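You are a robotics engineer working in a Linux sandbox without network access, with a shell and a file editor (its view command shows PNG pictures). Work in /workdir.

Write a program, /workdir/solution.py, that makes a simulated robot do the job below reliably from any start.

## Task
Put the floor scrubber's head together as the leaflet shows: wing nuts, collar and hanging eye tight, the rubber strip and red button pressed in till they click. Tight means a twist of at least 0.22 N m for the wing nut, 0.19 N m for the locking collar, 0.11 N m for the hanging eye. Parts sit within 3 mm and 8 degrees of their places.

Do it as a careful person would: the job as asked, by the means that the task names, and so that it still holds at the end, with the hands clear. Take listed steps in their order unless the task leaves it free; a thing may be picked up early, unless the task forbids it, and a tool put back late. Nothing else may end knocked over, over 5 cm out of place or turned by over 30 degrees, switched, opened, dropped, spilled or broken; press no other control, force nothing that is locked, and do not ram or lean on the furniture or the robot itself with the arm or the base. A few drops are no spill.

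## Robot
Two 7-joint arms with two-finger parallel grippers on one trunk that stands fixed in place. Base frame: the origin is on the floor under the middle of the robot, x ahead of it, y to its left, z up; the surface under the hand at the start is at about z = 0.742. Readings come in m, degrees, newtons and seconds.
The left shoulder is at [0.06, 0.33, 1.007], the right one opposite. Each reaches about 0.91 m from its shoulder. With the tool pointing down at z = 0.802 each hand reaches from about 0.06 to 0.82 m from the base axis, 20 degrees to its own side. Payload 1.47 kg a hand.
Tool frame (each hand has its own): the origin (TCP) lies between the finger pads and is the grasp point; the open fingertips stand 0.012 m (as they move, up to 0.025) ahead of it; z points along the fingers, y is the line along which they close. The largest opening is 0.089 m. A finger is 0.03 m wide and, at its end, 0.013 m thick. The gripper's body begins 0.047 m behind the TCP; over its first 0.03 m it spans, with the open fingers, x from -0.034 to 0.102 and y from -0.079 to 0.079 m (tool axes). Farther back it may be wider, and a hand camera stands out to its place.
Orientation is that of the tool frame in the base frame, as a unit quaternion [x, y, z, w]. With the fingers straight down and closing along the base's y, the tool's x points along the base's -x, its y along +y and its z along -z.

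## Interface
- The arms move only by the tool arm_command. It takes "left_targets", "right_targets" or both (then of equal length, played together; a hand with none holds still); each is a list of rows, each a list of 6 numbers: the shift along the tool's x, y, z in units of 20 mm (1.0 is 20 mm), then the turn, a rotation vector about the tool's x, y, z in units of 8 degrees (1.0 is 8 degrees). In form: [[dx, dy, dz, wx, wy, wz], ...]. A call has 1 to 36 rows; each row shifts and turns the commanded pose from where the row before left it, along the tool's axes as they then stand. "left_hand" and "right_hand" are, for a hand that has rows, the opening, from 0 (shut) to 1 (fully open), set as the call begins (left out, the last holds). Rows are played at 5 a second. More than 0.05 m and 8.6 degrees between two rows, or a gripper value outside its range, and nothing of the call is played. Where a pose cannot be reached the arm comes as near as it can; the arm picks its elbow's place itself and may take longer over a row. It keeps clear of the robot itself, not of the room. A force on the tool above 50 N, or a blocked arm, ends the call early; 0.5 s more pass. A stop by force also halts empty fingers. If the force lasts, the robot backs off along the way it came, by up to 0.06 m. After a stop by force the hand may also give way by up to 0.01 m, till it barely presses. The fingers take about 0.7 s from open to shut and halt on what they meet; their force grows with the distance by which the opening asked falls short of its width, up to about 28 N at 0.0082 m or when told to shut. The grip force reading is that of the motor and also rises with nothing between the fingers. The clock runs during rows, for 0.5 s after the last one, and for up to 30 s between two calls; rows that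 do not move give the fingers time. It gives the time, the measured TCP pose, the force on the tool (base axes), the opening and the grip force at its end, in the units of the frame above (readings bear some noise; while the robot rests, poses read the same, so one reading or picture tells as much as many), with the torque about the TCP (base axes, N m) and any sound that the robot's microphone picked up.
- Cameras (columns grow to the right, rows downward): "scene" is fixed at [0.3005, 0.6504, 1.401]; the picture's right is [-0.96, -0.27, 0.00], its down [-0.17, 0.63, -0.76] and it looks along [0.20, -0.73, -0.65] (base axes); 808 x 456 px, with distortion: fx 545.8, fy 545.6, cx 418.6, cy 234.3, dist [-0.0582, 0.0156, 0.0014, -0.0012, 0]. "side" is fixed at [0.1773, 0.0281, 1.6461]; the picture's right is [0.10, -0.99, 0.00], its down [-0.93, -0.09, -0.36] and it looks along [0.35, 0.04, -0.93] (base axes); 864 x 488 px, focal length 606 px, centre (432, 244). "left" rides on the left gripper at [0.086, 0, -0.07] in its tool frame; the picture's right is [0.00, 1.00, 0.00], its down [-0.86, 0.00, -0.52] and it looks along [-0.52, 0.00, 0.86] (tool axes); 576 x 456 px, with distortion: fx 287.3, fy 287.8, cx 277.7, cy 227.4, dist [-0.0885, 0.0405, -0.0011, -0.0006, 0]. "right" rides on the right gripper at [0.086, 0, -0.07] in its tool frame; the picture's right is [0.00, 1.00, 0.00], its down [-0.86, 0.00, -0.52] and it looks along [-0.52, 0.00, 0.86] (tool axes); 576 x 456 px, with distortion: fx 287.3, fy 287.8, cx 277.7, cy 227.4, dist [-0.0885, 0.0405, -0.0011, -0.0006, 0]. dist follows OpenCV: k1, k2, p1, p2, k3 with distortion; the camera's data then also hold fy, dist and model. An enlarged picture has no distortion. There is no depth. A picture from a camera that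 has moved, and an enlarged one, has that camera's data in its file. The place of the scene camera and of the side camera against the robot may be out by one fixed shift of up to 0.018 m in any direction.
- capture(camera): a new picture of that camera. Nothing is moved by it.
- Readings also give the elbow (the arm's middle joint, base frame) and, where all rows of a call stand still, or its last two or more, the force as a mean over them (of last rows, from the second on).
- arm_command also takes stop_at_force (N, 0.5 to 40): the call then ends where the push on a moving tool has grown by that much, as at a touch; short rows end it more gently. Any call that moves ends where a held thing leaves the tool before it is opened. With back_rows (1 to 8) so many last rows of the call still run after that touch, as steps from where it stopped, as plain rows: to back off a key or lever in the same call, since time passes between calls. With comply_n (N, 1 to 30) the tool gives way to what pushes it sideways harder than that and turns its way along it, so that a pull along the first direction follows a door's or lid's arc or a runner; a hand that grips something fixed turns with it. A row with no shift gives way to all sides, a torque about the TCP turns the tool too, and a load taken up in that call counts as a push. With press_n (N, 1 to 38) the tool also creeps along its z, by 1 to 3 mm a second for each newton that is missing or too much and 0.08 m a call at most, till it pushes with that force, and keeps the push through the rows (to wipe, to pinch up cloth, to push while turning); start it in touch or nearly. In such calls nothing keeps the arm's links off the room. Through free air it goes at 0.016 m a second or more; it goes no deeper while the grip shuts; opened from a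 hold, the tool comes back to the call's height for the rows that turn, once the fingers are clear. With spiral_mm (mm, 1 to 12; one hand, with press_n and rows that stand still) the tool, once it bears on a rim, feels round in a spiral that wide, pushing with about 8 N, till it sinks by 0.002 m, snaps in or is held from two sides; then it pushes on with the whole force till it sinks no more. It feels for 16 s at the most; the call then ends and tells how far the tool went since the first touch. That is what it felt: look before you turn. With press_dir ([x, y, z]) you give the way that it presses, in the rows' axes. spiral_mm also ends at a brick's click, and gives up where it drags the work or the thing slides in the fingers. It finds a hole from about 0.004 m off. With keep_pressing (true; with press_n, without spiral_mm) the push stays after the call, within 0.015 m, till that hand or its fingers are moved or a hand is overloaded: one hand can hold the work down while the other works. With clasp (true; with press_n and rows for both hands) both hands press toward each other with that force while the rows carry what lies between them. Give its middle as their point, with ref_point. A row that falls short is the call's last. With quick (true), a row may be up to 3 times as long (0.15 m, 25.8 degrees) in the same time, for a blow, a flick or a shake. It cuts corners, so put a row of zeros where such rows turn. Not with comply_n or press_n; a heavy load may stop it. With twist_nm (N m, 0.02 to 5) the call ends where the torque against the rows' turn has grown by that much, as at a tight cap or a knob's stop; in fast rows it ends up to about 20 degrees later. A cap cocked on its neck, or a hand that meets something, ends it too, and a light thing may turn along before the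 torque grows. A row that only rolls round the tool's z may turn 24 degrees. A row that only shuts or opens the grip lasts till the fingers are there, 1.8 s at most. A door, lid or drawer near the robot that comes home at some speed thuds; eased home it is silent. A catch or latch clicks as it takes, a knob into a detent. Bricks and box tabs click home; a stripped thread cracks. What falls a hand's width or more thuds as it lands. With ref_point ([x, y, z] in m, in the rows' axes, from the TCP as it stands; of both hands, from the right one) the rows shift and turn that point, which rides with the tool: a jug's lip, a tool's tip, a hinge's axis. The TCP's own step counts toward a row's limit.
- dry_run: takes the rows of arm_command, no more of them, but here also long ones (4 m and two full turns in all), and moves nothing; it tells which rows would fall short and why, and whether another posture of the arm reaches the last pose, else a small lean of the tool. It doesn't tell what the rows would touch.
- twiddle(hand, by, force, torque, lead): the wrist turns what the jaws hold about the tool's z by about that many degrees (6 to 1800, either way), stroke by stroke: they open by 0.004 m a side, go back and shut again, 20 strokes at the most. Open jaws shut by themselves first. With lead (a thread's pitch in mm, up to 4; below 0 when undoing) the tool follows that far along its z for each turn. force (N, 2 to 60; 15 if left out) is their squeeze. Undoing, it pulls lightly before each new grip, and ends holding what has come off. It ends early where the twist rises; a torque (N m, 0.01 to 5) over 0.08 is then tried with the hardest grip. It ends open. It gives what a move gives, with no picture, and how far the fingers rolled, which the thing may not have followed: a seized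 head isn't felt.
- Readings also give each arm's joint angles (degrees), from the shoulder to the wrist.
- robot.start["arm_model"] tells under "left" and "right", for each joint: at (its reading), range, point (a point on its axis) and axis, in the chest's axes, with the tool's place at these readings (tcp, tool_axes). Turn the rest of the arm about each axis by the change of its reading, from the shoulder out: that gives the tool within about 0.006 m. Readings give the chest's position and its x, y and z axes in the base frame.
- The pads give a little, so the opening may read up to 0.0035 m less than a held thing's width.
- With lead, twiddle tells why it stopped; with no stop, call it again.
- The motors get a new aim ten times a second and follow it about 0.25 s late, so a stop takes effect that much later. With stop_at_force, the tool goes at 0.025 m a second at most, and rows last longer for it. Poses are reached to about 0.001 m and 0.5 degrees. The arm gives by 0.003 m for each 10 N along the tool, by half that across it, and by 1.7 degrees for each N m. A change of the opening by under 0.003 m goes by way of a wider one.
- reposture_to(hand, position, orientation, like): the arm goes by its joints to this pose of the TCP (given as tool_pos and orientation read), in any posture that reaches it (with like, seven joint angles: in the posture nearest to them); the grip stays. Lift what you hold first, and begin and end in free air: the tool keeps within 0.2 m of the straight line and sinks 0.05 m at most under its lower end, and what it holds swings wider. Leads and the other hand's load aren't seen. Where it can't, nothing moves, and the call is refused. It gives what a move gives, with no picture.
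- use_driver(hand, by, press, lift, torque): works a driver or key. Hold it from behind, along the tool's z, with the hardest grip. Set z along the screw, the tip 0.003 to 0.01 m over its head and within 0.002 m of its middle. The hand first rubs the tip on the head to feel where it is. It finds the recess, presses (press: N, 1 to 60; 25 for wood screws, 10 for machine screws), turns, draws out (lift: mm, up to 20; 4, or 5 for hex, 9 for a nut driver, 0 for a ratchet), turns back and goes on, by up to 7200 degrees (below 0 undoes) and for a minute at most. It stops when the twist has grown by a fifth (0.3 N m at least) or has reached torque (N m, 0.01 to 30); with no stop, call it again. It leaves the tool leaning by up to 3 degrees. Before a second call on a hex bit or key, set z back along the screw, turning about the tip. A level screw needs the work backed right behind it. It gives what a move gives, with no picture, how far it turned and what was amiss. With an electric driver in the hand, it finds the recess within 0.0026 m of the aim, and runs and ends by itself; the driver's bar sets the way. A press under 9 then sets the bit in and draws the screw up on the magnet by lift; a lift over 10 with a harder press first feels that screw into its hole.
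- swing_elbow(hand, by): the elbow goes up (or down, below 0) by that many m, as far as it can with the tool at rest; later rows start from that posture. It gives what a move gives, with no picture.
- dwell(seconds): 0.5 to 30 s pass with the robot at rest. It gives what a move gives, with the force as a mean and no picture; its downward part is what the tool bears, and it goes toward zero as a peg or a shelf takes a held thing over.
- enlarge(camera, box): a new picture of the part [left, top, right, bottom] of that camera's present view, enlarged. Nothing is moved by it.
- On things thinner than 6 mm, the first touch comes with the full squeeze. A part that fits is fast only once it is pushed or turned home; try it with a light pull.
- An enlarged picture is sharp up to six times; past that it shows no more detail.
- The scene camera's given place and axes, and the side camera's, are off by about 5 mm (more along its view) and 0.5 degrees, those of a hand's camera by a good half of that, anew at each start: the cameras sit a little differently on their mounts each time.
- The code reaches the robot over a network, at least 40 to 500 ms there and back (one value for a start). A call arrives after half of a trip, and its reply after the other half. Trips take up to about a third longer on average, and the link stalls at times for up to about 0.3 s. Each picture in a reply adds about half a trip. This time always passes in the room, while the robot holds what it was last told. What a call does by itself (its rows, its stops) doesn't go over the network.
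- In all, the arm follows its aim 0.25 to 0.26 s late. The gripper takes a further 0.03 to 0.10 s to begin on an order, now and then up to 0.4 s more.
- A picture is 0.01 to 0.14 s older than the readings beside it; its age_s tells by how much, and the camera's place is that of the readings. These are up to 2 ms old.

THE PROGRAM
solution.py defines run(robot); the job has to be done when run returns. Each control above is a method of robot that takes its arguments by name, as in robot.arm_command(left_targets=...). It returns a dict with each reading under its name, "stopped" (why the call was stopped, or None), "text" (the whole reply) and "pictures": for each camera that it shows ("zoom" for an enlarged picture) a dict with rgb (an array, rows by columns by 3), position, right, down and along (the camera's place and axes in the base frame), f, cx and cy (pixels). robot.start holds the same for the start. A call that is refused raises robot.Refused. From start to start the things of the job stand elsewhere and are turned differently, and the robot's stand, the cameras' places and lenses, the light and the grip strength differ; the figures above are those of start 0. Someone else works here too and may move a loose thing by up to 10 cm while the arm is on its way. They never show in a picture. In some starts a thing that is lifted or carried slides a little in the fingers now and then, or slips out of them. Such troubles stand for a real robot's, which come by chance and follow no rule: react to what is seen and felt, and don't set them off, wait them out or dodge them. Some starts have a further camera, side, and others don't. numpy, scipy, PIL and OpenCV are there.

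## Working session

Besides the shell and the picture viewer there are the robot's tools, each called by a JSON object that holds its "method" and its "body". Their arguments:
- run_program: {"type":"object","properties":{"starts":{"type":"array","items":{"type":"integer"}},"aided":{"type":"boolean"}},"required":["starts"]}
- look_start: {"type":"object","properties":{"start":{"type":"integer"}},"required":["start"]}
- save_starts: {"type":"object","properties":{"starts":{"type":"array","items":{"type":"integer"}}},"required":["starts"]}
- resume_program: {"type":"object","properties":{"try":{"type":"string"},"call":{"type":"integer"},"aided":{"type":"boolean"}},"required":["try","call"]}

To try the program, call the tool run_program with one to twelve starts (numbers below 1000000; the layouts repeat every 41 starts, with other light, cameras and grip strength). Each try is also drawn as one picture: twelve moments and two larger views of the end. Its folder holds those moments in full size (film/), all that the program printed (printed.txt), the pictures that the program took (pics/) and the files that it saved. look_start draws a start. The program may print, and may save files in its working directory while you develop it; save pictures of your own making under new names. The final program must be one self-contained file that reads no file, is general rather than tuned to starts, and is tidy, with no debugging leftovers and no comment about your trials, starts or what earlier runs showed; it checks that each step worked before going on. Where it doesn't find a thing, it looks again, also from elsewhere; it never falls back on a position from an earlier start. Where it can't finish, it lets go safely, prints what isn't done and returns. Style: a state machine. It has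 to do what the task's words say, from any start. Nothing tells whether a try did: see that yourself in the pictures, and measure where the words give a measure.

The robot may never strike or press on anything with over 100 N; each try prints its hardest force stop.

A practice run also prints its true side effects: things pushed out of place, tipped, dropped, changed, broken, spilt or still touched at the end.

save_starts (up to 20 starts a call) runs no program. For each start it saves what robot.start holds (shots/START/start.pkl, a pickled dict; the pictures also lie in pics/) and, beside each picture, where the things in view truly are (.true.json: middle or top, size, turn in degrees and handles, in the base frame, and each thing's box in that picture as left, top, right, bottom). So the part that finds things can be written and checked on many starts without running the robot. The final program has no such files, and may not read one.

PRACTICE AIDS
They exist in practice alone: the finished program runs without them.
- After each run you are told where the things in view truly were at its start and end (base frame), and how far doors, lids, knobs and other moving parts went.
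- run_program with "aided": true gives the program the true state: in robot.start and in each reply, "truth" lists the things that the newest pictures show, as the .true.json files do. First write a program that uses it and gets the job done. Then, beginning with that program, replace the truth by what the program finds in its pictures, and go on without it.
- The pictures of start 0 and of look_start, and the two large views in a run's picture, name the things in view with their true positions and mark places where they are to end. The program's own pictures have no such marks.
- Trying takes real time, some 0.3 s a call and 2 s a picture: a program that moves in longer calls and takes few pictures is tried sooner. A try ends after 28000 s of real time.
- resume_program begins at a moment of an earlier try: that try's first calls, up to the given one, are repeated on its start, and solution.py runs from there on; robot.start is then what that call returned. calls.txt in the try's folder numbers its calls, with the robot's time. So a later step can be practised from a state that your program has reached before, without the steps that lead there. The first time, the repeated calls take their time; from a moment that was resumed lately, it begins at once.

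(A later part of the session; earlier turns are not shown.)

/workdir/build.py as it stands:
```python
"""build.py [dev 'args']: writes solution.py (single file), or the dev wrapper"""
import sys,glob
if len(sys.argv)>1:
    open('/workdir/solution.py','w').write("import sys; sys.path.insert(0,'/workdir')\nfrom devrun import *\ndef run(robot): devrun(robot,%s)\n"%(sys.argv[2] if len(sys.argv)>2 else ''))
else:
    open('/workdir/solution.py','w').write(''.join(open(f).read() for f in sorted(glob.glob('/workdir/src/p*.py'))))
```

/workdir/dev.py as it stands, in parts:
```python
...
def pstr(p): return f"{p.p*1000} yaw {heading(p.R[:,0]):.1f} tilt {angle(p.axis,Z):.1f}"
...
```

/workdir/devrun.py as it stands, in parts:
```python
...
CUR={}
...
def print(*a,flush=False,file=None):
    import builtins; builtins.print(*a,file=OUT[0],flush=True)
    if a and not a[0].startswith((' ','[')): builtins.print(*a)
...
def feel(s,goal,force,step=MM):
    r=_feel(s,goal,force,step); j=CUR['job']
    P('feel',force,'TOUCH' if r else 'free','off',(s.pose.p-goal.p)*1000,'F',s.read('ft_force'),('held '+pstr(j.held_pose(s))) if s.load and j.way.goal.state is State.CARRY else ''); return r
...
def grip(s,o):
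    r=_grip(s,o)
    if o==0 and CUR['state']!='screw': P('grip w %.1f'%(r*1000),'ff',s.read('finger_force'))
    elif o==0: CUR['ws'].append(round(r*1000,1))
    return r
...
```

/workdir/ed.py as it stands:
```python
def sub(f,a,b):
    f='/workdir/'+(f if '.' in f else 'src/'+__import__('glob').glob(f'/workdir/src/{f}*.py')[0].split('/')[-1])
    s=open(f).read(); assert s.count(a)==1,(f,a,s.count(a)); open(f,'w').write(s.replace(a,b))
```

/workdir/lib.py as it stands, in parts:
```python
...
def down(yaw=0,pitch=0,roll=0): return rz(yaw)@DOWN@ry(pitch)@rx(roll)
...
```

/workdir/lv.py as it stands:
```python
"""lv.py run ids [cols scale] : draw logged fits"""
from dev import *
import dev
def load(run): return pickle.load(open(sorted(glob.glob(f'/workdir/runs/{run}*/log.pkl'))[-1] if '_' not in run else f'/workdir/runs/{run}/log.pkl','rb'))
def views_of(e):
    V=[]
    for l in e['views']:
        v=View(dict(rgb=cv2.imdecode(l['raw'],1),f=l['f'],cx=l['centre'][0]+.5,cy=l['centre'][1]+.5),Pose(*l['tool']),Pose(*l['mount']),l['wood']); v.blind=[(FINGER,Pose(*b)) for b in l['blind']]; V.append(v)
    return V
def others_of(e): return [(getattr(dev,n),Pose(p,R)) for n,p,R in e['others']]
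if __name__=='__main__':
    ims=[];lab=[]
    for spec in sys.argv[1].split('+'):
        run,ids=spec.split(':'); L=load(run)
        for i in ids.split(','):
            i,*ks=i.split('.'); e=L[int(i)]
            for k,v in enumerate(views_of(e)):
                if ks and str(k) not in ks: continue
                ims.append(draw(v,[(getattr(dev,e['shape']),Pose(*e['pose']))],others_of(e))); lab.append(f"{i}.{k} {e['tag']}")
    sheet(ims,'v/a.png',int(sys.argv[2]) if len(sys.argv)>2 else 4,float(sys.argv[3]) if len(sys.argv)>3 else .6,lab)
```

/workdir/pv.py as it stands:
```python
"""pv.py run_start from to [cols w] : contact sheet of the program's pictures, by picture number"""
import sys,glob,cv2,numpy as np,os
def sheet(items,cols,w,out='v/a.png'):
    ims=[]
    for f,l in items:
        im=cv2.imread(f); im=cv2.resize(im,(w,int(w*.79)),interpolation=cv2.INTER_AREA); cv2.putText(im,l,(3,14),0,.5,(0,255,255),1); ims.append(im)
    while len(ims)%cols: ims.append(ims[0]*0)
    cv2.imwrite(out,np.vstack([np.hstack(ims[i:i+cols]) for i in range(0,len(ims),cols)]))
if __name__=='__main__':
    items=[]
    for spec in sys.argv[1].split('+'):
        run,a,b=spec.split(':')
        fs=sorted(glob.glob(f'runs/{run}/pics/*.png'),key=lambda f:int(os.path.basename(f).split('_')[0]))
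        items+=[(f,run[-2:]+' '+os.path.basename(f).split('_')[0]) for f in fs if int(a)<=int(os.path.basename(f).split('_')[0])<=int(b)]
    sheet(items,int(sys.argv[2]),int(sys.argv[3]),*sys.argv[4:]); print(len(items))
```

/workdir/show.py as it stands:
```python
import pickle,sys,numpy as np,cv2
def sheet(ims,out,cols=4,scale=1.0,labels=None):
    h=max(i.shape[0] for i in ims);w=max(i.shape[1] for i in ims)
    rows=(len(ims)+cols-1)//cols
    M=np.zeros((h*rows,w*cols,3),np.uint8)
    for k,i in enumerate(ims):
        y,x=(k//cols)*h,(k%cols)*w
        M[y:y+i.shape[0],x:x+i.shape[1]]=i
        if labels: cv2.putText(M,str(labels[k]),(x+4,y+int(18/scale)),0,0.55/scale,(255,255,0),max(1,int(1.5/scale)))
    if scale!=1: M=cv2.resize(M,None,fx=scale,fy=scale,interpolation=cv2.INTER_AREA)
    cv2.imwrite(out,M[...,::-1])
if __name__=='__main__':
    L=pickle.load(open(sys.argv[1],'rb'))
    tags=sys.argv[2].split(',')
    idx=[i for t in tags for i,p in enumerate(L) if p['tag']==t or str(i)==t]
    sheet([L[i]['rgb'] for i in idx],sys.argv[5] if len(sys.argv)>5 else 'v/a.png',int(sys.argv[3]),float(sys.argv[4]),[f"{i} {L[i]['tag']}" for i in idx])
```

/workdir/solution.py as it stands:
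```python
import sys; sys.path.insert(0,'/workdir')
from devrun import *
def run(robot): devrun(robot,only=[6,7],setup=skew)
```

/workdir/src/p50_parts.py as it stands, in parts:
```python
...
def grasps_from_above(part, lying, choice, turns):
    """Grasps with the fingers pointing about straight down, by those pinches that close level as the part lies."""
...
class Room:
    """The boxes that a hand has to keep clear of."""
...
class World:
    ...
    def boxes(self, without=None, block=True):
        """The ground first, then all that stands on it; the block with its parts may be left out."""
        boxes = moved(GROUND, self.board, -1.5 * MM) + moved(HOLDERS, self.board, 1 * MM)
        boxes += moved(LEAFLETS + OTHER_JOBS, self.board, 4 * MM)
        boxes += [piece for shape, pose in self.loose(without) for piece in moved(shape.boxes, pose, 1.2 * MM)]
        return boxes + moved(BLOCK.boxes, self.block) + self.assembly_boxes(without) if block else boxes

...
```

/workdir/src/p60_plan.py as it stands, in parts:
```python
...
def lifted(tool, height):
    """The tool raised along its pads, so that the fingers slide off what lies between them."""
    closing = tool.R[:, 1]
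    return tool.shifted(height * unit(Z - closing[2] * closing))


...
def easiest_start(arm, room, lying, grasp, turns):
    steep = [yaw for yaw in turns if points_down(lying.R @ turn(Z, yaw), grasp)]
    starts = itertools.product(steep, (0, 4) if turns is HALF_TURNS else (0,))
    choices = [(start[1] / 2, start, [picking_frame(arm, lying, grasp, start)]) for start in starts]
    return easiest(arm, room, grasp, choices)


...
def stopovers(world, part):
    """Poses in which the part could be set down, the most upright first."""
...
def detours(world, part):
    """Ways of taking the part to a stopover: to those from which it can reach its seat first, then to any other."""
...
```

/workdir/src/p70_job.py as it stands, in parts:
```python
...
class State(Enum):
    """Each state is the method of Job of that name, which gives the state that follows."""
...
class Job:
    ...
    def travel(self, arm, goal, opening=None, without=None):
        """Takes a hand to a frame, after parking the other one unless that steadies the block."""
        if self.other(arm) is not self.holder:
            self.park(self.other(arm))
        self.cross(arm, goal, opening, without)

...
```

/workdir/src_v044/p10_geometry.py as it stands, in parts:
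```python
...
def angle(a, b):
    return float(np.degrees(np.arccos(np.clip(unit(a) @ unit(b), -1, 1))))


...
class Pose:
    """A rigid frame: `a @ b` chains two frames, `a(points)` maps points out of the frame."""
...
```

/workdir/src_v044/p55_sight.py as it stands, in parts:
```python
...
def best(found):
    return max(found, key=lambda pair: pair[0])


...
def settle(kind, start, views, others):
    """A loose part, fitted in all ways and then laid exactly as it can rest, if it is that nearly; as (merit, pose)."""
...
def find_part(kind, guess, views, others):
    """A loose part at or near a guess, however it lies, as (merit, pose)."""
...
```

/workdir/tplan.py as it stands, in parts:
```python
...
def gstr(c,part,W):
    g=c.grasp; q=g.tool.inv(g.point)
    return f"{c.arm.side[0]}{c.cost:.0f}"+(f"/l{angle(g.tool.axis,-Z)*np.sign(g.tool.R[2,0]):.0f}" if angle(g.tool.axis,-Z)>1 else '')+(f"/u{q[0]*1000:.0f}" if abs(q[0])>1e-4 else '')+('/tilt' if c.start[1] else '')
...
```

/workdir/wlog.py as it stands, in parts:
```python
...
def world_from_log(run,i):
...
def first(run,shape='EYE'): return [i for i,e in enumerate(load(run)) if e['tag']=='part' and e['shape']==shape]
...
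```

```bash
cd /workdir && export OMP_NUM_THREADS=1 OPENBLAS_NUM_THREADS=1; python - <<'E'
from ed import sub
sub('p50','''# and how far from the pads' middle the point may lie.
Pinch = namedtuple('Pinch', 'point axes width depth across cost reach', defaults=(0, 0, 12.5))''','''# how far from the pads' middle the point may lie, and by how much the fingers open wider than it is.
Pinch = namedtuple('Pinch', 'point axes width depth across cost reach gape', defaults=(0, 0, 12.5, 7))''')
sub('p50','self.opening = self.width + 7 * MM','self.opening = self.width + pinch.gape * MM')
sub('p50','''                  spares=[Pinch((0, 0, 9), END_TO_END, 18, 5, cost=3), Pinch((0, 0, 3.1), ACROSS, 10, 5, cost=2)],
                  pressed_at=[(0, 0, 18)])''','''                  spares=[Pinch((0, 0, 9), END_TO_END, 18, 5, cost=3),
                          Pinch((0, 0, 3.1), ACROSS, 10, 5, cost=2, gape=20)], pressed_at=[(0, 0, 18)])''')
sub('p70','''        """Sets the held part down at a pose on the bench."""
        tool = pose @ arm.load.pose.inv
        self.travel(arm, lifted(tool, HOVER))
        if not arm.feel(lifted(tool, 5 * MM), 3, 4 * MM):
            arm.feel(lifted(tool, -6 * MM), 2)
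        self.part.lying = arm.pose @ arm.load.pose
''','''        """Sets the held part down at a pose on the bench; one that is to sink onto its side is not pressed down."""
        tool, tipped = pose @ arm.load.pose.inv, abs(angle(pose.axis, Z) - 90 - TIP) < 3
        self.travel(arm, lifted(tool, HOVER))
        if not arm.feel(lifted(tool, 5 * MM), 3, 4 * MM):
            arm.feel(lifted(tool, 0.5 * MM if tipped else -6 * MM), 2)
        self.part.lying = arm.pose @ arm.load.pose
        if tipped:
            arm.grip(self.way.grasp.opening)
''')
sub('p70','''        """Counts one more move of the part to a better place, and tells whether that is still within bounds."""
        self.stopovers += 1
        return self.stopovers <= 3 + self.setbacks
''','''        """Whether one more move of the part to a better place is within bounds; if so, it is counted."""
        allowed = self.stopovers < 4 + self.setbacks
        self.stopovers += allowed
        return allowed
''')
sub('p55','''    quality, pose = best(settle(kind, start, views, others) for start in starts)
    if kind is EYE_KIND''','''    if kind is STRIP_KIND and foot > BOARD_LEVEL + 0.02:
        starts += [guess @ Pose(x * MM * X) for x in range(-18, 19, 3) if x]
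    quality, pose = best(settle(kind, start, views, others) for start in starts)
    if kind is EYE_KIND''')
E
cat > tf.py <<'E'
from lv import *
L=load('045_start39')
for i in map(int,sys.argv[1:]):
    e=L[i]; t=time.time(); q,p=find_part(STRIP_KIND,Pose(*e['guess']),views_of(e),others_of(e)); print(i,'q%.2f'%q,pstr(p),'was',pstr(Pose(*e['pose'])),'%.0fs'%(time.time()-t),flush=True)
E
(timeout 60 python tf.py 31 40 56 > /tmp/a.txt 2>&1 & timeout 45 python tb.py 6 042_start94 > /tmp/b.txt 2>&1; wait); cat /tmp/a.txt /tmp/b.txt; awk 'length>120 {print FILENAME": "FNR": "length}' src/*.py; python pv.py 045_start38:60:95 6 280
```

```text
31 q0.34 [717.07 155.97 791.53] yaw 90.2 tilt 3.5 was [716.95 171.31 790.62] yaw 90.3 tilt 3.5 17s
40 q0.40 [716.9  181.21 791.52] yaw 90.5 tilt 2.7 was [714.51 172.28 788.88] yaw 92.4 tilt 11.4 13s
56 q0.43 [718.   173.21 791.28] yaw 91.8 tilt 2.9 was [717.97 173.24 791.25] yaw 91.8 tilt 2.9 14s
042_start94 red button [0.67 0.11 0.74] (-0.085, -0.08)
   SET_DOWN l9/l164 w10 pick lean 16 spin -59 -> tilt 108 hd -60 [-79. -53.  14.] lean 56 spin -33 camz 0.83 17s
   SET_DOWN r15/l-74/u-5 w18 pick lean 16 spin 85 -> tilt 63 hd -180 [-67. -60.   4.] lean 11 spin -35 camz -0.18 9s
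   CARRY r10/l-8/u-9 w18 pick lean 55 spin -36 -> tilt 0 hd 0 [-555. -111. -744.] lean 8 spin -118 camz -0.14 2s
042_start94 red button [0.67 0.11 0.74] (0.02, -0.28)
6
```

View /workdir/v/a.png

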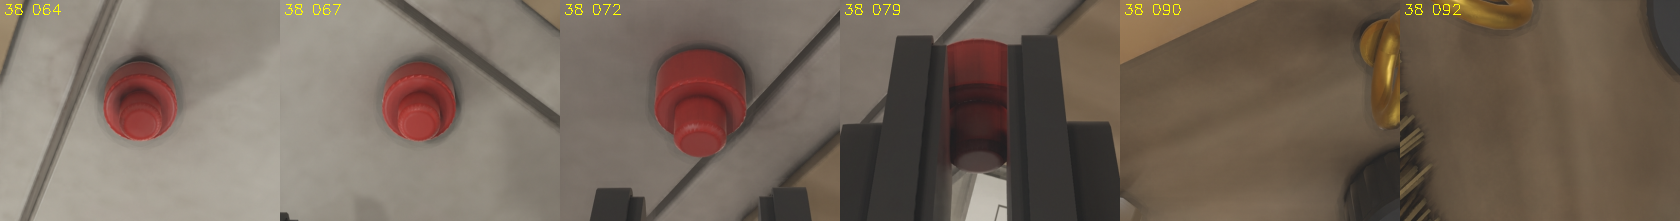

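```bash
cd /workdir && cat >> devrun.py <<'E'
def brief(j): NS['MOST_SETBACKS']=1
E
python build.py dev 'only=[6],setup=brief'
```

```text
(no output)
```

{"method": "run_program", "body": {"starts": [38,120,37], "aided": true}}

```text
start 38: the program ran to its end; ended at 165 s after 57 calls; force stops 0; side effects: none; picture: runs/046_start38/film.png
truly, at the start (base frame, m): scrubber block middle [0.591, 0.131, 0.78], turned -89.0 degrees; socket plate middle [0.498, 0.286, 0.766], turned -91.0 degrees; collet middle [0.555, 0.411, 0.755], turned 29.0 degrees; wing nut middle [0.643, 0.459, 0.754], turned 48.0 degrees; wing nut middle [0.512, 0.171, 0.754], turned -89.0 degrees; locking collar middle [0.474, 0.09, 0.755], turned -7.0 degrees; rubber strip middle [0.66, 0.24, 0.76], turned -90.0 degrees; colour button middle [0.605, -0.104, 0.749], turned -78.0 degrees; hanging eye middle [0.527, 0.081, 0.763], turned 145.0 degrees; rail post middle [0.415, -0.138, 0.827], turned -90.0 degrees; rail post middle [0.415, -0.198, 0.827], turned -90.0 degrees; short peg middle [0.325, -0.138, 0.782], turned -90.0 degrees; cross handle middle [0.562, 0.615, 0.888], turned -90.0 degrees; short peg middle [0.26, -0.138, 0.782], turned -90.0 degrees; short peg middle [0.325, -0.195, 0.782], turned -90.0 degrees; chrome shroud middle [0.562, 0.615, 0.855], turned -90.0 degrees
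truly, at the end (base frame, m): scrubber block middle [0.591, 0.131, 0.78], turned -89.0 degrees; socket plate middle [0.498, 0.286, 0.766], turned -91.0 degrees; collet middle [0.555, 0.411, 0.755], turned 29.0 degrees; wing nut middle [0.643, 0.459, 0.754], turned 48.0 degrees; wing nut middle [0.512, 0.171, 0.754], turned -89.0 degrees; locking collar middle [0.474, 0.09, 0.755], turned -7.0 degrees; rubber strip middle [0.66, 0.24, 0.76], turned -90.0 degrees; colour button middle [0.56, -0.159, 0.749], turned -78.0 degrees; hanging eye middle [0.527, 0.081, 0.763], turned 145.0 degrees; cross handle middle [0.562, 0.615, 0.888], turned -90.0 degrees; chrome shroud middle [0.562, 0.615, 0.855], turned -90.0 degrees; plate drainer leaflet middle [0.689, -0.4, 0.873], turned -90.0 degrees; tap stand middle [0.56, 0.615, 0.793], turned -90.0 degrees; new washer middle [0.525, 0.48, 0.757], turned -90.0 degrees; cloth rail middle [0.48, -0.4, 0.759], turned -90.0 degrees; spare tap leaflet middle [0.785, 0.615, 0.873], turned -90.0 degrees
red button, look: it is not where it was seen
Not done: red button

start 120: the program ran to its end; ended at 98 s after 42 calls; force stops 0; side effects: none; picture: runs/046_start120/film.png
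truly, at the start (base frame, m): scrubber block middle [0.591, 0.131, 0.78], turned -89.0 degrees; socket plate middle [0.498, 0.286, 0.766], turned -91.0 degrees; collet middle [0.556, 0.41, 0.755], turned 29.0 degrees; wing nut middle [0.643, 0.459, 0.754], turned 48.0 degrees; wing nut middle [0.512, 0.171, 0.754], turned -89.0 degrees; locking collar middle [0.474, 0.09, 0.755], turned -8.0 degrees; rubber strip middle [0.66, 0.24, 0.76], turned -90.0 degrees; colour button middle [0.605, -0.104, 0.749], turned -78.0 degrees; hanging eye middle [0.527, 0.081, 0.763], turned 145.0 degrees; rail post middle [0.415, -0.138, 0.827], turned -90.0 degrees; rail post middle [0.415, -0.198, 0.827], turned -90.0 degrees; cross handle middle [0.562, 0.615, 0.888], turned -90.0 degrees; short peg middle [0.325, -0.138, 0.782], turned -90.0 degrees; chrome shroud middle [0.562, 0.615, 0.855], turned -90.0 degrees; short peg middle [0.325, -0.195, 0.782], turned -90.0 degrees; short peg middle [0.26, -0.138, 0.782], turned -90.0 degrees
truly, at the end (base frame, m): scrubber block middle [0.591, 0.131, 0.78], turned -89.0 degrees; socket plate middle [0.498, 0.286, 0.766], turned -91.0 degrees; collet middle [0.556, 0.41, 0.755], turned 29.0 degrees; wing nut middle [0.643, 0.459, 0.754], turned 48.0 degrees; wing nut middle [0.512, 0.171, 0.754], turned -89.0 degrees; locking collar middle [0.474, 0.09, 0.755], turned -8.0 degrees; rubber strip middle [0.66, 0.24, 0.76], turned -90.0 degrees; colour button middle [0.605, -0.104, 0.749], turned -78.0 degrees; hanging eye middle [0.527, 0.081, 0.763], turned 145.0 degrees; cross handle middle [0.562, 0.615, 0.888], turned -90.0 degrees; chrome shroud middle [0.562, 0.615, 0.855], turned -90.0 degrees; plate drainer leaflet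 middle [0.689, -0.4, 0.873], turned -90.0 degrees; tap stand middle [0.56, 0.615, 0.793], turned -90.0 degrees; new washer middle [0.525, 0.48, 0.757], turned -90.0 degrees; cloth rail middle [0.48, -0.4, 0.759], turned -90.0 degrees; spare tap leaflet middle [0.786, 0.615, 0.873], turned -90.0 degrees
socket plate, calibrate: the views of the block do not agree
Not done: red button

start 37: the program ran to its end; ended at 167 s after 57 calls; force stops 0; side effects: none; picture: runs/046_start37/film.png
truly, at the start (base frame, m): scrubber block middle [0.601, 0.069, 0.78], turned -85.0 degrees; socket plate middle [0.477, 0.246, 0.766], turned 94.0 degrees; collet middle [0.644, 0.375, 0.755], turned 162.0 degrees; wing nut middle [0.463, 0.112, 0.754], turned 68.0 degrees; wing nut middle [0.536, -0.13, 0.75], turned -123.0 degrees; locking collar middle [0.509, 0.018, 0.755], turned -88.0 degrees; rubber strip middle [0.66, 0.19, 0.76], turned -90.0 degrees; colour button middle [0.489, -0.147, 0.751], turned -169.0 degrees; hanging eye middle [0.514, -0.052, 0.763], turned -18.0 degrees; rail post middle [0.415, -0.188, 0.827], turned -90.0 degrees; rail post middle [0.415, -0.248, 0.827], turned -90.0 degrees; new washer middle [0.525, 0.43, 0.757], turned -90.0 degrees; cross handle middle [0.562, 0.565, 0.888], turned -90.0 degrees; short peg middle [0.325, -0.188, 0.782], turned -90.0 degrees; chrome shroud middle [0.562, 0.565, 0.855], turned -90.0 degrees; brass headgear middle [0.562, 0.565, 0.863], turned -90.0 degrees
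truly, at the end (base frame, m): scrubber block middle [0.601, 0.069, 0.78], turned -85.0 degrees; socket plate middle [0.477, 0.246, 0.766], turned 94.0 degrees; collet middle [0.644, 0.375, 0.755], turned 162.0 degrees; wing nut middle [0.463, 0.112, 0.754], turned 68.0 degrees; wing nut middle [0.536, -0.13, 0.75], turned -123.0 degrees; locking collar middle [0.509, 0.018, 0.755], turned -88.0 degrees; rubber strip middle [0.66, 0.19, 0.76], turned -90.0 degrees; colour button middle [0.489, -0.147, 0.751], turned -169.0 degrees; hanging eye middle [0.514, -0.052, 0.763], turned -18.0 degrees; cross handle middle [0.562, 0.565, 0.888], turned -90.0 degrees; chrome shroud middle [0.562, 0.565, 0.855], turned -90.0 degrees; brass headgear middle [0.562, 0.565, 0.863], turned -90.0 degrees; plate drainer leaflet middle [0.689, -0.45, 0.873], turned -90.0 degrees; tap stand middle [0.56, 0.565, 0.793], turned -90.0 degrees; cloth rail middle [0.48, -0.45, 0.759], turned -90.0 degrees; new washer middle [0.525, 0.43, 0.757], turned -90.0 degrees
red button, nudge: no hand can get at it as it lies
Not done: red button
```

```bash
cd /workdir && export OMP_NUM_THREADS=1 OPENBLAS_NUM_THREADS=1; tail -12 runs/046_start37/dev.txt | cut -c1-160; grep -E "mount|BLOCK" runs/046_start120/dev.txt | cut -c1-160; cat > t37.py <<'E'
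from wlog import *
import dev
def world(run):
    L=load(run); e=L[first(run,'BUTTON')[0]]; W,p=world_from_log(run,first(run,'BUTTON')[0]); return W,p
W,p=world(sys.argv[1]); print(pstr(p.lying),p.inverted,p.sunken)
if len(sys.argv)>2:
    for q in W.parts:
        if q is not p and q.shape is not STRIP: q.lying=None
room=Room(W.boxes(without=p)); G=grasps_from_above(p,p.lying,p.pinches,[0])
ok=[g for g in G if g.width<.011 and any(easiest_start(a,room,p.lying,g,p.alike)[1] for a in W.arms)]
print(len(G),[(round(angle(g.tool.axis,Z),1),round(g.tool.inv(g.point)[0]*1000)) for g in ok],len([g for g in G if g.width<.011]),flush=True)
print([( (W.board.inv(q.p)*1000).round().tolist(),round(angle(q.axis,Z))) for q in stopovers(W,p)][::3],flush=True)
t=time.time(); w=next(detours(W,p),None); print(w and (gstr(w,p,W),angle(w.goal.pose.axis,Z)),time.time()-t)
E
(timeout 50 python t37.py 046_start37 > /tmp/a.txt 2>&1 & timeout 50 python t37.py 046_start37 empty > /tmp/b.txt 2>&1; wait); cat /tmp/a.txt /tmp/b.txt
```

```text
[107s real 245 sim 63 c49] CHOOSE socket plate
[107s real 245 sim 63 c49] LOOK red button
      reposture_to left [ -4.5  11.6 -18.7] [-18.8  11.   -2.4]
      part #10 q0.71 [ 488.63 -144.18  759.41] yaw 3.5 tilt 160.9 err[-0.21 -0.12 -0.1 ] tt161
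[156s real 265 sim 80 c55] PLAN red button
[156s real 268 sim 80 c55] NUDGE red button
      left j [-18.7  11.   -2.5  91.4   0.7  77.5  -0.3] p [ 559.9  520.  1039.9] aimgap 0.2 F [ 0.1 -0.6  1. ]
      right j [  4.    4.2  18.5 128.2  -1.5  47.7 -14.7] p [ 480.5 -156.5  876.2] aimgap 0.1 F [ 0.  -0.6 -0.6]
red button, nudge: no hand can get at it as it lies
[156s real 268 sim 80 c55] FINISH red button
Not done: red button
      peak MB 291 cpu 169
      mount d[-1.44 -0.69 -0.3 ] r[ 0.24 -0.05 -0.09] [0.34, 0.19, 0.54, 0.59, 0.68, 0.65] 3
      mount d[-1.42 -0.64 -0.3 ] r[ 0.26 -0.05 -0.1 ] [0.34, 0.19, 0.55, 0.6, 0.68, 0.65] 4
[ 488.63 -144.18  759.41] yaw 3.5 tilt 160.9 True False
0 [] 0
[([-55.0, -12.0, 4.0], 63), ([-51.0, -27.0, 4.0], 63), ([-35.0, 148.0, 4.0], 63), ([-31.0, 133.0, 4.0], 63), ([-35.0, 208.0, 4.0], 63), ([-31.0, 193.0, 4.0], 63), ([-55.0, -11.0, 9.0], 90), ([-50.0, -28.0, 9.0], 90), ([-35.0, 149.0, 9.0], 90), ([-30.0, 132.0, 9.0], 90), ([-35.0, 209.0, 9.0], 90), ([-30.0, 192.0, 9.0], 90), ([-55.0, -20.0, 18.0], 180)]
None 1.004878282546997
[ 488.63 -144.18  759.41] yaw 3.5 tilt 160.9 True False
0 [] 0
[([-75.0, -52.0, 4.0], 63), ([-71.0, -67.0, 4.0], 63), ([-75.0, 8.0, 4.0], 63), ([-71.0, -7.0, 4.0], 63), ([-75.0, 68.0, 4.0], 63), ([-71.0, 53.0, 4.0], 63), ([-75.0, -51.0, 9.0], 90), ([-70.0, -68.0, 9.0], 90), ([-75.0, 9.0, 9.0], 90), ([-70.0, -8.0, 9.0], 90), ([-75.0, 69.0, 9.0], 90), ([-70.0, 52.0, 9.0], 90), ([-75.0, -60.0, 18.0], 180)]
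None 1.1166024208068848
```

```bash
cd /workdir && export OMP_NUM_THREADS=1 OPENBLAS_NUM_THREADS=1; python - <<'E'
from ed import sub
sub('p60','grasps_from_above(part, lying, part.pinches, [0]), part.alike','grasps_from_above(part, Pose(R=DOWNWARD), part.pinches, [0]), part.alike')
E
cat >> devrun.py <<'E'
def brief(j):
    f=j.plan
    def g():
        if time.time()-CUR['t0']>560: return State.FINISH
        return f()
    j.plan=g; NS['MOST_SETBACKS']=3
E
sed -i 's/G=grasps_from_above(p,p.lying,p.pinches,\[0\])/G=grasps_from_above(p,Pose(R=DOWNWARD),p.pinches,[0])/' t37.py
(timeout 40 python t37.py 046_start37 > /tmp/a.txt 2>&1 & timeout 40 python t37.py 046_start37 empty > /tmp/b.txt 2>&1; wait); cut -c1-200 /tmp/a.txt /tmp/b.txt; python build.py dev 'only=[6],setup=brief'
```

```text
[ 488.63 -144.18  759.41] yaw 3.5 tilt 160.9 True False
326 [(0.0, 0), (0.0, 0), (0.0, 5), (0.0, -5), (0.0, 5), (0.0, -5), (16.0, 0), (16.0, 0), (0.0, 9), (0.0, -9), (0.0, 9), (0.0, -9), (16.0, 0), (16.0, 0), (16.0, 5), (16.0, -5), (16.0, 5), (16.0, -5), (
[([-55.0, -12.0, 4.0], 63), ([-51.0, -27.0, 4.0], 63), ([-35.0, 148.0, 4.0], 63), ([-31.0, 133.0, 4.0], 63), ([-35.0, 208.0, 4.0], 63), ([-31.0, 193.0, 4.0], 63), ([-55.0, -11.0, 9.0], 90), ([-50.0, -
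('l20/l164/u-12', 107.99999999985475) 16.723019123077393
[ 488.63 -144.18  759.41] yaw 3.5 tilt 160.9 True False
326 [(0.0, 0), (0.0, 0), (0.0, 5), (0.0, -5), (0.0, 5), (0.0, -5), (16.0, 0), (16.0, 0), (0.0, 9), (0.0, -9), (0.0, 9), (0.0, -9), (16.0, 0), (16.0, 0), (16.0, 5), (16.0, -5), (16.0, 5), (16.0, -5), (
[([-75.0, -52.0, 4.0], 63), ([-71.0, -67.0, 4.0], 63), ([-75.0, 8.0, 4.0], 63), ([-71.0, -7.0, 4.0], 63), ([-75.0, 68.0, 4.0], 63), ([-71.0, 53.0, 4.0], 63), ([-75.0, -51.0, 9.0], 90), ([-70.0, -68.0,
('l12/l164/u-5', 107.99999999985475) 7.13344407081604
```

{"method": "run_program", "body": {"starts": [38,37,35], "aided": true}}

```text
start 38: the program ran to its end; ended at 309 s after 101 calls; force stops 0; side effects: none; picture: runs/047_start38/film.png
truly, at the start (base frame, m): scrubber block middle [0.591, 0.131, 0.78], turned -89.0 degrees; socket plate middle [0.498, 0.286, 0.766], turned -91.0 degrees; collet middle [0.555, 0.411, 0.755], turned 29.0 degrees; wing nut middle [0.643, 0.459, 0.754], turned 48.0 degrees; wing nut middle [0.512, 0.171, 0.754], turned -89.0 degrees; locking collar middle [0.474, 0.09, 0.755], turned -7.0 degrees; rubber strip middle [0.66, 0.24, 0.76], turned -90.0 degrees; colour button middle [0.605, -0.104, 0.749], turned -78.0 degrees; hanging eye middle [0.527, 0.081, 0.763], turned 145.0 degrees; rail post middle [0.415, -0.138, 0.827], turned -90.0 degrees; rail post middle [0.415, -0.198, 0.827], turned -90.0 degrees; short peg middle [0.325, -0.138, 0.782], turned -90.0 degrees; cross handle middle [0.562, 0.615, 0.888], turned -90.0 degrees; short peg middle [0.26, -0.138, 0.782], turned -90.0 degrees; short peg middle [0.325, -0.195, 0.782], turned -90.0 degrees; chrome shroud middle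 [0.562, 0.615, 0.855], turned -90.0 degrees
truly, at the end (base frame, m): scrubber block middle [0.591, 0.131, 0.78], turned -89.0 degrees; socket plate middle [0.498, 0.286, 0.766], turned -91.0 degrees; collet middle [0.555, 0.411, 0.755], turned 29.0 degrees; wing nut middle [0.643, 0.459, 0.754], turned 48.0 degrees; wing nut middle [0.512, 0.171, 0.754], turned -89.0 degrees; locking collar middle [0.474, 0.09, 0.755], turned -7.0 degrees; rubber strip middle [0.66, 0.24, 0.76], turned -90.0 degrees; colour button middle [0.499, 0.056, 0.752], turned 55.0 degrees; hanging eye middle [0.527, 0.081, 0.763], turned 145.0 degrees; cross handle middle [0.562, 0.615, 0.888], turned -90.0 degrees; chrome shroud middle [0.562, 0.615, 0.855], turned -90.0 degrees; plate drainer leaflet middle [0.689, -0.4, 0.873], turned -90.0 degrees; tap stand middle [0.56, 0.615, 0.793], turned -90.0 degrees; new washer middle [0.525, 0.48, 0.757], turned -90.0 degrees; cloth rail middle [0.48, -0.4, 0.759], turned -90.0 degrees; spare tap leaflet middle [0.785, 0.615, 0.873], turned -90.0 degrees
Not done: red button

start 37: the program ran to its end; ended at 315 s after 111 calls; force stops 0; side effects: none; picture: runs/047_start37/film.png
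truly, at the start (base frame, m): scrubber block middle [0.601, 0.069, 0.78], turned -85.0 degrees; socket plate middle [0.477, 0.246, 0.766], turned 94.0 degrees; collet middle [0.644, 0.375, 0.755], turned 162.0 degrees; wing nut middle [0.463, 0.112, 0.754], turned 68.0 degrees; wing nut middle [0.536, -0.13, 0.75], turned -123.0 degrees; locking collar middle [0.509, 0.018, 0.755], turned -88.0 degrees; rubber strip middle [0.66, 0.19, 0.76], turned -90.0 degrees; colour button middle [0.489, -0.147, 0.751], turned -169.0 degrees; hanging eye middle [0.514, -0.052, 0.763], turned -18.0 degrees; rail post middle [0.415, -0.188, 0.827], turned -90.0 degrees; rail post middle [0.415, -0.248, 0.827], turned -90.0 degrees; new washer middle [0.525, 0.43, 0.757], turned -90.0 degrees; cross handle middle [0.562, 0.565, 0.888], turned -90.0 degrees; short peg middle [0.325, -0.188, 0.782], turned -90.0 degrees; chrome shroud middle [0.562, 0.565, 0.855], turned -90.0 degrees; brass headgear middle [0.562, 0.565, 0.863], turned -90.0 degrees
truly, at the end (base frame, m): scrubber block middle [0.601, 0.069, 0.78], turned -85.0 degrees; socket plate middle [0.477, 0.246, 0.766], turned 94.0 degrees; collet middle [0.644, 0.375, 0.755], turned 162.0 degrees; wing nut middle [0.463, 0.112, 0.754], turned 68.0 degrees; wing nut middle [0.536, -0.13, 0.75], turned -123.0 degrees; locking collar middle [0.509, 0.018, 0.755], turned -88.0 degrees; rubber strip middle [0.66, 0.19, 0.76], turned -90.0 degrees; colour button middle [0.521, 0.085, 0.752], turned 135.0 degrees; hanging eye middle [0.514, -0.052, 0.763], turned -18.0 degrees; cross handle middle [0.562, 0.565, 0.888], turned -90.0 degrees; chrome shroud middle [0.562, 0.565, 0.855], turned -90.0 degrees; brass headgear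 middle [0.562, 0.565, 0.863], turned -90.0 degrees; plate drainer leaflet middle [0.689, -0.45, 0.873], turned -90.0 degrees; tap stand middle [0.56, 0.565, 0.793], turned -90.0 degrees; cloth rail middle [0.48, -0.45, 0.759], turned -90.0 degrees; new washer middle [0.525, 0.43, 0.757], turned -90.0 degrees
Not done: red button

start 35: the program ran to its end; ended at 314 s after 91 calls; force stops 0; side effects: none; picture: runs/047_start35/film.png
truly, at the start (base frame, m): scrubber block middle [0.652, 0.108, 0.78], turned -87.0 degrees; socket plate middle [0.575, 0.229, 0.766], turned -89.0 degrees; collet middle [0.584, -0.056, 0.755], turned -7.0 degrees; wing nut middle [0.625, 0.323, 0.754], turned 89.0 degrees; wing nut middle [0.574, 0.117, 0.754], turned 10.0 degrees; locking collar middle [0.55, 0.053, 0.755], turned -127.0 degrees; rubber strip middle [0.71, 0.19, 0.76], turned -90.0 degrees; colour button middle [0.678, -0.155, 0.749], turned 168.0 degrees; hanging eye middle [0.631, -0.054, 0.763], turned 173.0 degrees; rail post middle [0.465, -0.188, 0.827], turned -90.0 degrees; rail post middle [0.465, -0.248, 0.827], turned -90.0 degrees; short peg middle [0.375, -0.188, 0.782], turned -90.0 degrees; short peg middle [0.375, -0.245, 0.782], turned -90.0 degrees; short peg middle [0.31, -0.188, 0.782], turned -90.0 degrees; short peg middle [0.31, -0.245, 0.782], turned -90.0 degrees; drainer frame middle [0.375, -0.45, 0.76], turned -90.0 degrees
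truly, at the end (base frame, m): scrubber block middle [0.652, 0.108, 0.78], turned -87.0 degrees; socket plate middle [0.575, 0.229, 0.766], turned -89.0 degrees; collet middle [0.584, -0.056, 0.755], turned -7.0 degrees; wing nut middle [0.625, 0.323, 0.754], turned 89.0 degrees; wing nut middle [0.574, 0.117, 0.754], turned 10.0 degrees; locking collar middle [0.55, 0.053, 0.755], turned -127.0 degrees; rubber strip middle [0.71, 0.19, 0.76], turned -90.0 degrees; colour button middle [0.594, 0.011, 0.753], turned -164.0 degrees; hanging eye middle [0.631, -0.054, 0.763], turned 173.0 degrees; cross handle middle [0.612, 0.565, 0.888], turned -90.0 degrees; chrome shroud middle [0.612, 0.565, 0.855], turned -90.0 degrees; brass headgear middle [0.612, 0.565, 0.863], turned -90.0 degrees; tap stand middle [0.61, 0.565, 0.793], turned -90.0 degrees; plate drainer leaflet middle [0.739, -0.45, 0.873], turned -90.0 degrees; cloth rail middle [0.53, -0.45, 0.759], turned -90.0 degrees; new washer middle [0.575, 0.43, 0.757], turned -90.0 degrees
Not done: red button
```

```bash
cd /workdir; for s in 35 38 37; do echo "=== $s"; awk '/^\[/{on=($0~/red button/)} on' runs/047_start$s/dev.txt | grep -vE "BLOCK #|mount|BOARD|wing nut|collet|collar|plate|eye|strip|reposture|survey block|feel 3| j \[" | cut -c1-150 | head -42; done
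```

```text
=== 35
[119s real 317 sim 115 c47] LOOK red button
      part #11 q0.70 [ 677.61 -155.34  758.63] yaw 1.0 tilt 180.0 err[-0.39 -0.34  0.63] tt180
[166s real 358 sim 151 c53] PLAN red button
[166s real 393 sim 151 c54] PICK red button
      right cost 20.4 w10.0 point in tool [-12.5    0.    22.35] lean 164 picklean 16 spin 74 (270, 0) SET_DOWN 0
      feel 2.5 free off [ 0.75 -0.73  0.59] F [1.  0.8 0.5] 
      grip w 10.0 ff 27.7
      hand #12 q0.50 d[-1.75 -0.49  1.4 ] r[-4.01  4.94  1.34] err[-0.09 -1.59 -0.45] tt178
[203s real 423 sim 176 c61] SET_DOWN red button
      feel 2 free off [-0.09 -0.57  0.35] F [ 1.3  0.  -0.1] 
[222s real 450 sim 203 c67] LOOK red button
      part #13 q0.72 [595.41  10.34 762.62] yaw 1.7 tilt 180.0 err[-0.59  0.34  0.62] tt180
[231s real 463 sim 213 c71] PLAN red button
[231s real 528 sim 213 c72] PICK red button
      right cost 21.1 w10.0 point in tool [-12.5    0.    22.35] lean 164 picklean 16 spin 103 (225, 0) SET_DOWN 0
      feel 2.5 free off [ 0.11 -0.38 -0.44] F [0.4 0.  0.3] 
      grip w 9.7 ff 27.9
      hand #14 q0.45 d[-2.76 -0.13  2.21] r[ 4.92  4.55 -1.14] err[ 1.18 -2.   -0.22] tt179
[275s real 551 sim 233 c79] SET_DOWN red button
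      feel 2 free off [-0.57 -0.53  0.24] F [-0.1 -0.4 -0.4] 
[294s real 579 sim 261 c84] LOOK red button
      part #15 q0.74 [594.22  11.29 762.73] yaw 2.0 tilt 180.0 err[0.22 0.29 0.73] tt180
[303s real 593 sim 272 c88] FINISH red button
Not done: red button
      peak MB 281 cpu 215
=== 38
[104s real 301 sim 104 c49] LOOK red button
      part #10 q0.71 [ 605.44 -103.97  758.67] yaw -0.1 tilt 180.0 err[0.44 0.03 0.67] tt180
[149s real 343 sim 142 c55] PLAN red button
[178s real 385 sim 156 c57] PICK red button
      left cost 15.7 w10.0 point in tool [-5.    0.   22.35] lean 164 picklean 16 spin 113 (285, 0) SET_DOWN 0
      feel 2.5 free off [-0.63 -0.14 -1.1 ] F [-0.1  1.2 -0.9] 
      grip w 10.2 ff 27.8
      hand #11 q0.49 d[-0.39 -0.65  0.66] r[ 0.51  4.33 -0.12] err[-0.15  0.86 -0.11] tt178
[193s real 407 sim 173 c65] SET_DOWN red button
      feel 2 free off [ 0.03 -0.2   1.07] F [ 0.   0.6 -0.3] 
[210s real 437 sim 204 c71] LOOK red button
      part #12 q0.67 [515.   133.11 748.65] yaw 29.5 tilt 63.4 err[-0.16  0.04  0.68] tt62
[226s real 461 sim 224 c77] PLAN red button
[226s real 539 sim 224 c78] PICK red button
      left cost 23.4 w17.8 point in tool [ 5.   0.  22.5] lean -96 picklean 33 spin 143 (0, 0) SET_DOWN 0
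      feel 2.5 free off [-0.11  0.01 -0.27] F [ 0.  -0.1  0.3] 
      grip w 17.8 ff 27.4
      hand #13 q0.55 d[-0.44 -0.24 -0.51] r[ 0.05 -2.15  0.65] err[-0.63  0.26  0.34] tt61
[275s real 566 sim 250 c88] SET_DOWN red button
      feel 2 TOUCH off [-2.61 -1.22  8.35] F [ 0.4  0.6 -0.5] 
[290s real 590 sim 274 c94] LOOK red button
      part #14 q0.66 [504.29  50.11 747.33] yaw -147.0 tilt 59.1 err[ 0.15 -0.13 -0.05] tt61
[298s real 604 sim 284 c98] FINISH red button
Not done: red button
      peak MB 291 cpu 223
=== 37
[101s real 301 sim 103 c49] LOOK red button
      part #10 q0.70 [ 488.83 -144.31  759.13] yaw 2.9 tilt 161.3 err[-0.29 -0.2  -0.39] tt161
[144s real 344 sim 142 c54] PLAN red button
[144s real 375 sim 142 c55] PICK red button
      left cost 25.4 w10.0 point in tool [-12.5    0.    22.35] lean 164 picklean 3 spin -39 (90, 0) SET_DOWN 0
      feel 2.5 free off [ 0.91 -0.11 -0.21] F [-0.3 -0.5  0.5] 
      grip w 10.1 ff 28.1
      hand #11 q0.47 d[-1.76  0.32  1.4 ] r[ 5.31  4.41 -1.53] err[ 0.1  0.7 -1.2] tt163
[176s real 390 sim 154 c63] SET_DOWN red button
      feel 2 free off [-0.41 -0.44  0.16] F [0.3 1.2 0.4] 
[194s real 415 sim 179 c69] LOOK red button
      part #12 q0.70 [520.15  99.76 762.31] yaw 0.5 tilt 180.0 err[ 0.15 -0.24  0.31] tt180
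[203s real 437 sim 196 c73] PLAN red button
[203s real 469 sim 196 c74] PICK red button
      left cost 23.1 w10.0 point in tool [-12.5    0.    22.35] lean 164 picklean 16 spin -91 (120, 0) SET_DOWN 0
      feel 2.5 free off [-0.19  0.12 -0.53] F [0.3 1.  0.3] 
      grip w 10.2 ff 27.7
      hand #13 q0.51 d[-0.82  0.4   0.3 ] r[-0.1   3.77 -0.  ] err[-0.51  0.29 -0.47] tt180
[234s real 489 sim 212 c81] SET_DOWN red button
      feel 2 free off [-1.   -0.15  0.55] F [ 0.2 -0.8  0.3] 
[252s real 516 sim 239 c87] LOOK red button
      part #14 q0.63 [513.14  75.   753.52] yaw 177.0 tilt 90.0 err[ 0.6  -0.01  0.52] tt90
[260s real 530 sim 250 c91] PLAN red button
[260s real 555 sim 250 c92] PICK red button
      left cost 4.9 w17.8 point in tool [ 5. -0. 20.] lean -90 picklean 0 spin -65 (0, 0) SET_DOWN 0
      feel 2.5 free off [ 0.06  0.63 -1.07] F [ 0.3 -0.5  0.3] 
      grip w 18.2 ff 28.5
      hand #15 q0.52 d[-0.1   0.15 -0.03] r[-0.02 -0.58 -0.47] err[-0.47  0.19  0.77] tt90
[288s real 574 sim 268 c100] SET_DOWN red button
      feel 2 TOUCH off [-0.39  1.31  6.66] F [0.3 0.3 0.2] 
[299s real 593 sim 287 c105] LOOK red button
      part #16 q0.63 [528.25  85.84 747.73] yaw -84.1 tilt 60.0 err[-0.51  0.13  0.23] tt61
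[306s real 606 sim 297 c109] FINISH red button
Not done: red button
      peak MB 290 cpu 203
```

```bash
cd /workdir && grep -n "def put_down" -A48 src/p70*.py
```

```text
391:    def put_down(self, arm, pose):
392-        """Sets the held part down at a pose on the bench; one that is to sink onto its side is not pressed down."""
393-        tool, tipped = pose @ arm.load.pose.inv, abs(angle(pose.axis, Z) - 90 - TIP) < 3
394-        self.travel(arm, lifted(tool, HOVER))
395-        if not arm.feel(lifted(tool, 5 * MM), 3, 4 * MM):
396-            arm.feel(lifted(tool, 0.5 * MM if tipped else -6 * MM), 2)
397-        self.part.lying = arm.pose @ arm.load.pose
398-        if tipped:
399-            arm.grip(self.way.grasp.opening)
400-        self.let_go(arm)
401-
402-    def set_down(self):
403-        self.put_down(self.way.arm, self.way.goal.pose)
404-        return State.LOOK
405-
406-    def carry(self):
407-        """Brings the part over its seat, and measures both there."""
408-        world, part, arm = self.world, self.part, self.way.arm
409-        self.way = self.way._replace(goal=best_goal(world, part, self.way))
410-        over = Pose((part.entry + 0.016) * Z)
411-        if not self.sees_from_above(arm, self.holding(arm, over), part.seat.p):
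412-            self.visit(world.seat(part)([part.entry * Z]), arms=[arm], distance=0.09)
413-            self.sight_seat(arm)
414-            self.sight_load(arm)
415-        self.travel(arm, self.holding(arm, over))
416-        self.sight_seat(arm)
417-        self.sight_load(arm)
418-        if best_goal(world, part, self.way) is not self.way.goal and self.may_move():
419-            return State.CARRY
420-        if arm.strain(self.holding(arm, Pose()), 0.015, slack=0.006) == np.inf:
421-            raise Setback('it has turned too far in the fingers')
422-        return State.INSERT_STRIP if part.shape is STRIP else State.INSERT
423-
424-    def release_in_seat(self, arm):
425-        part, height = self.part, self.held_pose(arm).p[2]
426-        part.seated = Pose(part.seat.p + min(height, part.rest) * Z, self.way.goal.pose.R)
427-        part.clicked = part.fast = part.engaged = arm.clicked and bool(part.pressed_at)
428-        self.let_go(arm)
429-        return State.CHECK
430-
431-    def insert(self):
432-        """Lowers the part into its seat; where it meets the rim, lifts it, measures again and tries close by."""
433-        part, arm = self.part, self.way.arm
434-        for hop in range(MOST_HOPS):
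435-            aside = 0.4 * MM * np.sqrt(max(hop - 1, 0)) * turn(Z, 137.5 * hop)[0]
436-            arm.go(self.holding(arm, Pose(aside + (part.entry + 2.5 * MM) * Z)), step=0.008)
437-            bottom = self.holding(arm, Pose(aside + (part.rest - 0.7 * MM) * Z))
438-            enough = min(part.enough + hop * 0.5 * MM, part.enough + 2 * MM, part.entry - 3 * MM)
439-            arm.feel(bottom, 2)
```

```bash
cd /workdir && grep -n "inverted\|TIP\b\|gape" src/*.py | head -50
```

```text
src/p50_parts.py:8:Pinch = namedtuple('Pinch', 'point axes width depth across cost reach gape', defaults=(0, 0, 12.5, 7))
src/p50_parts.py:22:        self.opening = self.width + pinch.gape * MM
src/p50_parts.py:87:    def inverted(self):
src/p50_parts.py:123:                          Pinch((0, 0, 3.1), ACROSS, 10, 5, cost=2, gape=20)], pressed_at=[(0, 0, 18)])
src/p60_plan.py:9:TIP = 18
src/p60_plan.py:164:    yaws = (0, 180, -30, -150, 30, 150) if part.inverted else (-90, -45, -135)
src/p60_plan.py:183:    if part.inverted:
src/p60_plan.py:193:        tips = (0, TIP) if part.inverted and abs(tilt - 90) < 5 else (0,)
src/p60_plan.py:202:        if part.inverted or next(ways_on(world, part, pose, onward), None):
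src/p70_job.py:393:        tool, tipped = pose @ arm.load.pose.inv, abs(angle(pose.axis, Z) - 90 - TIP) < 3
```

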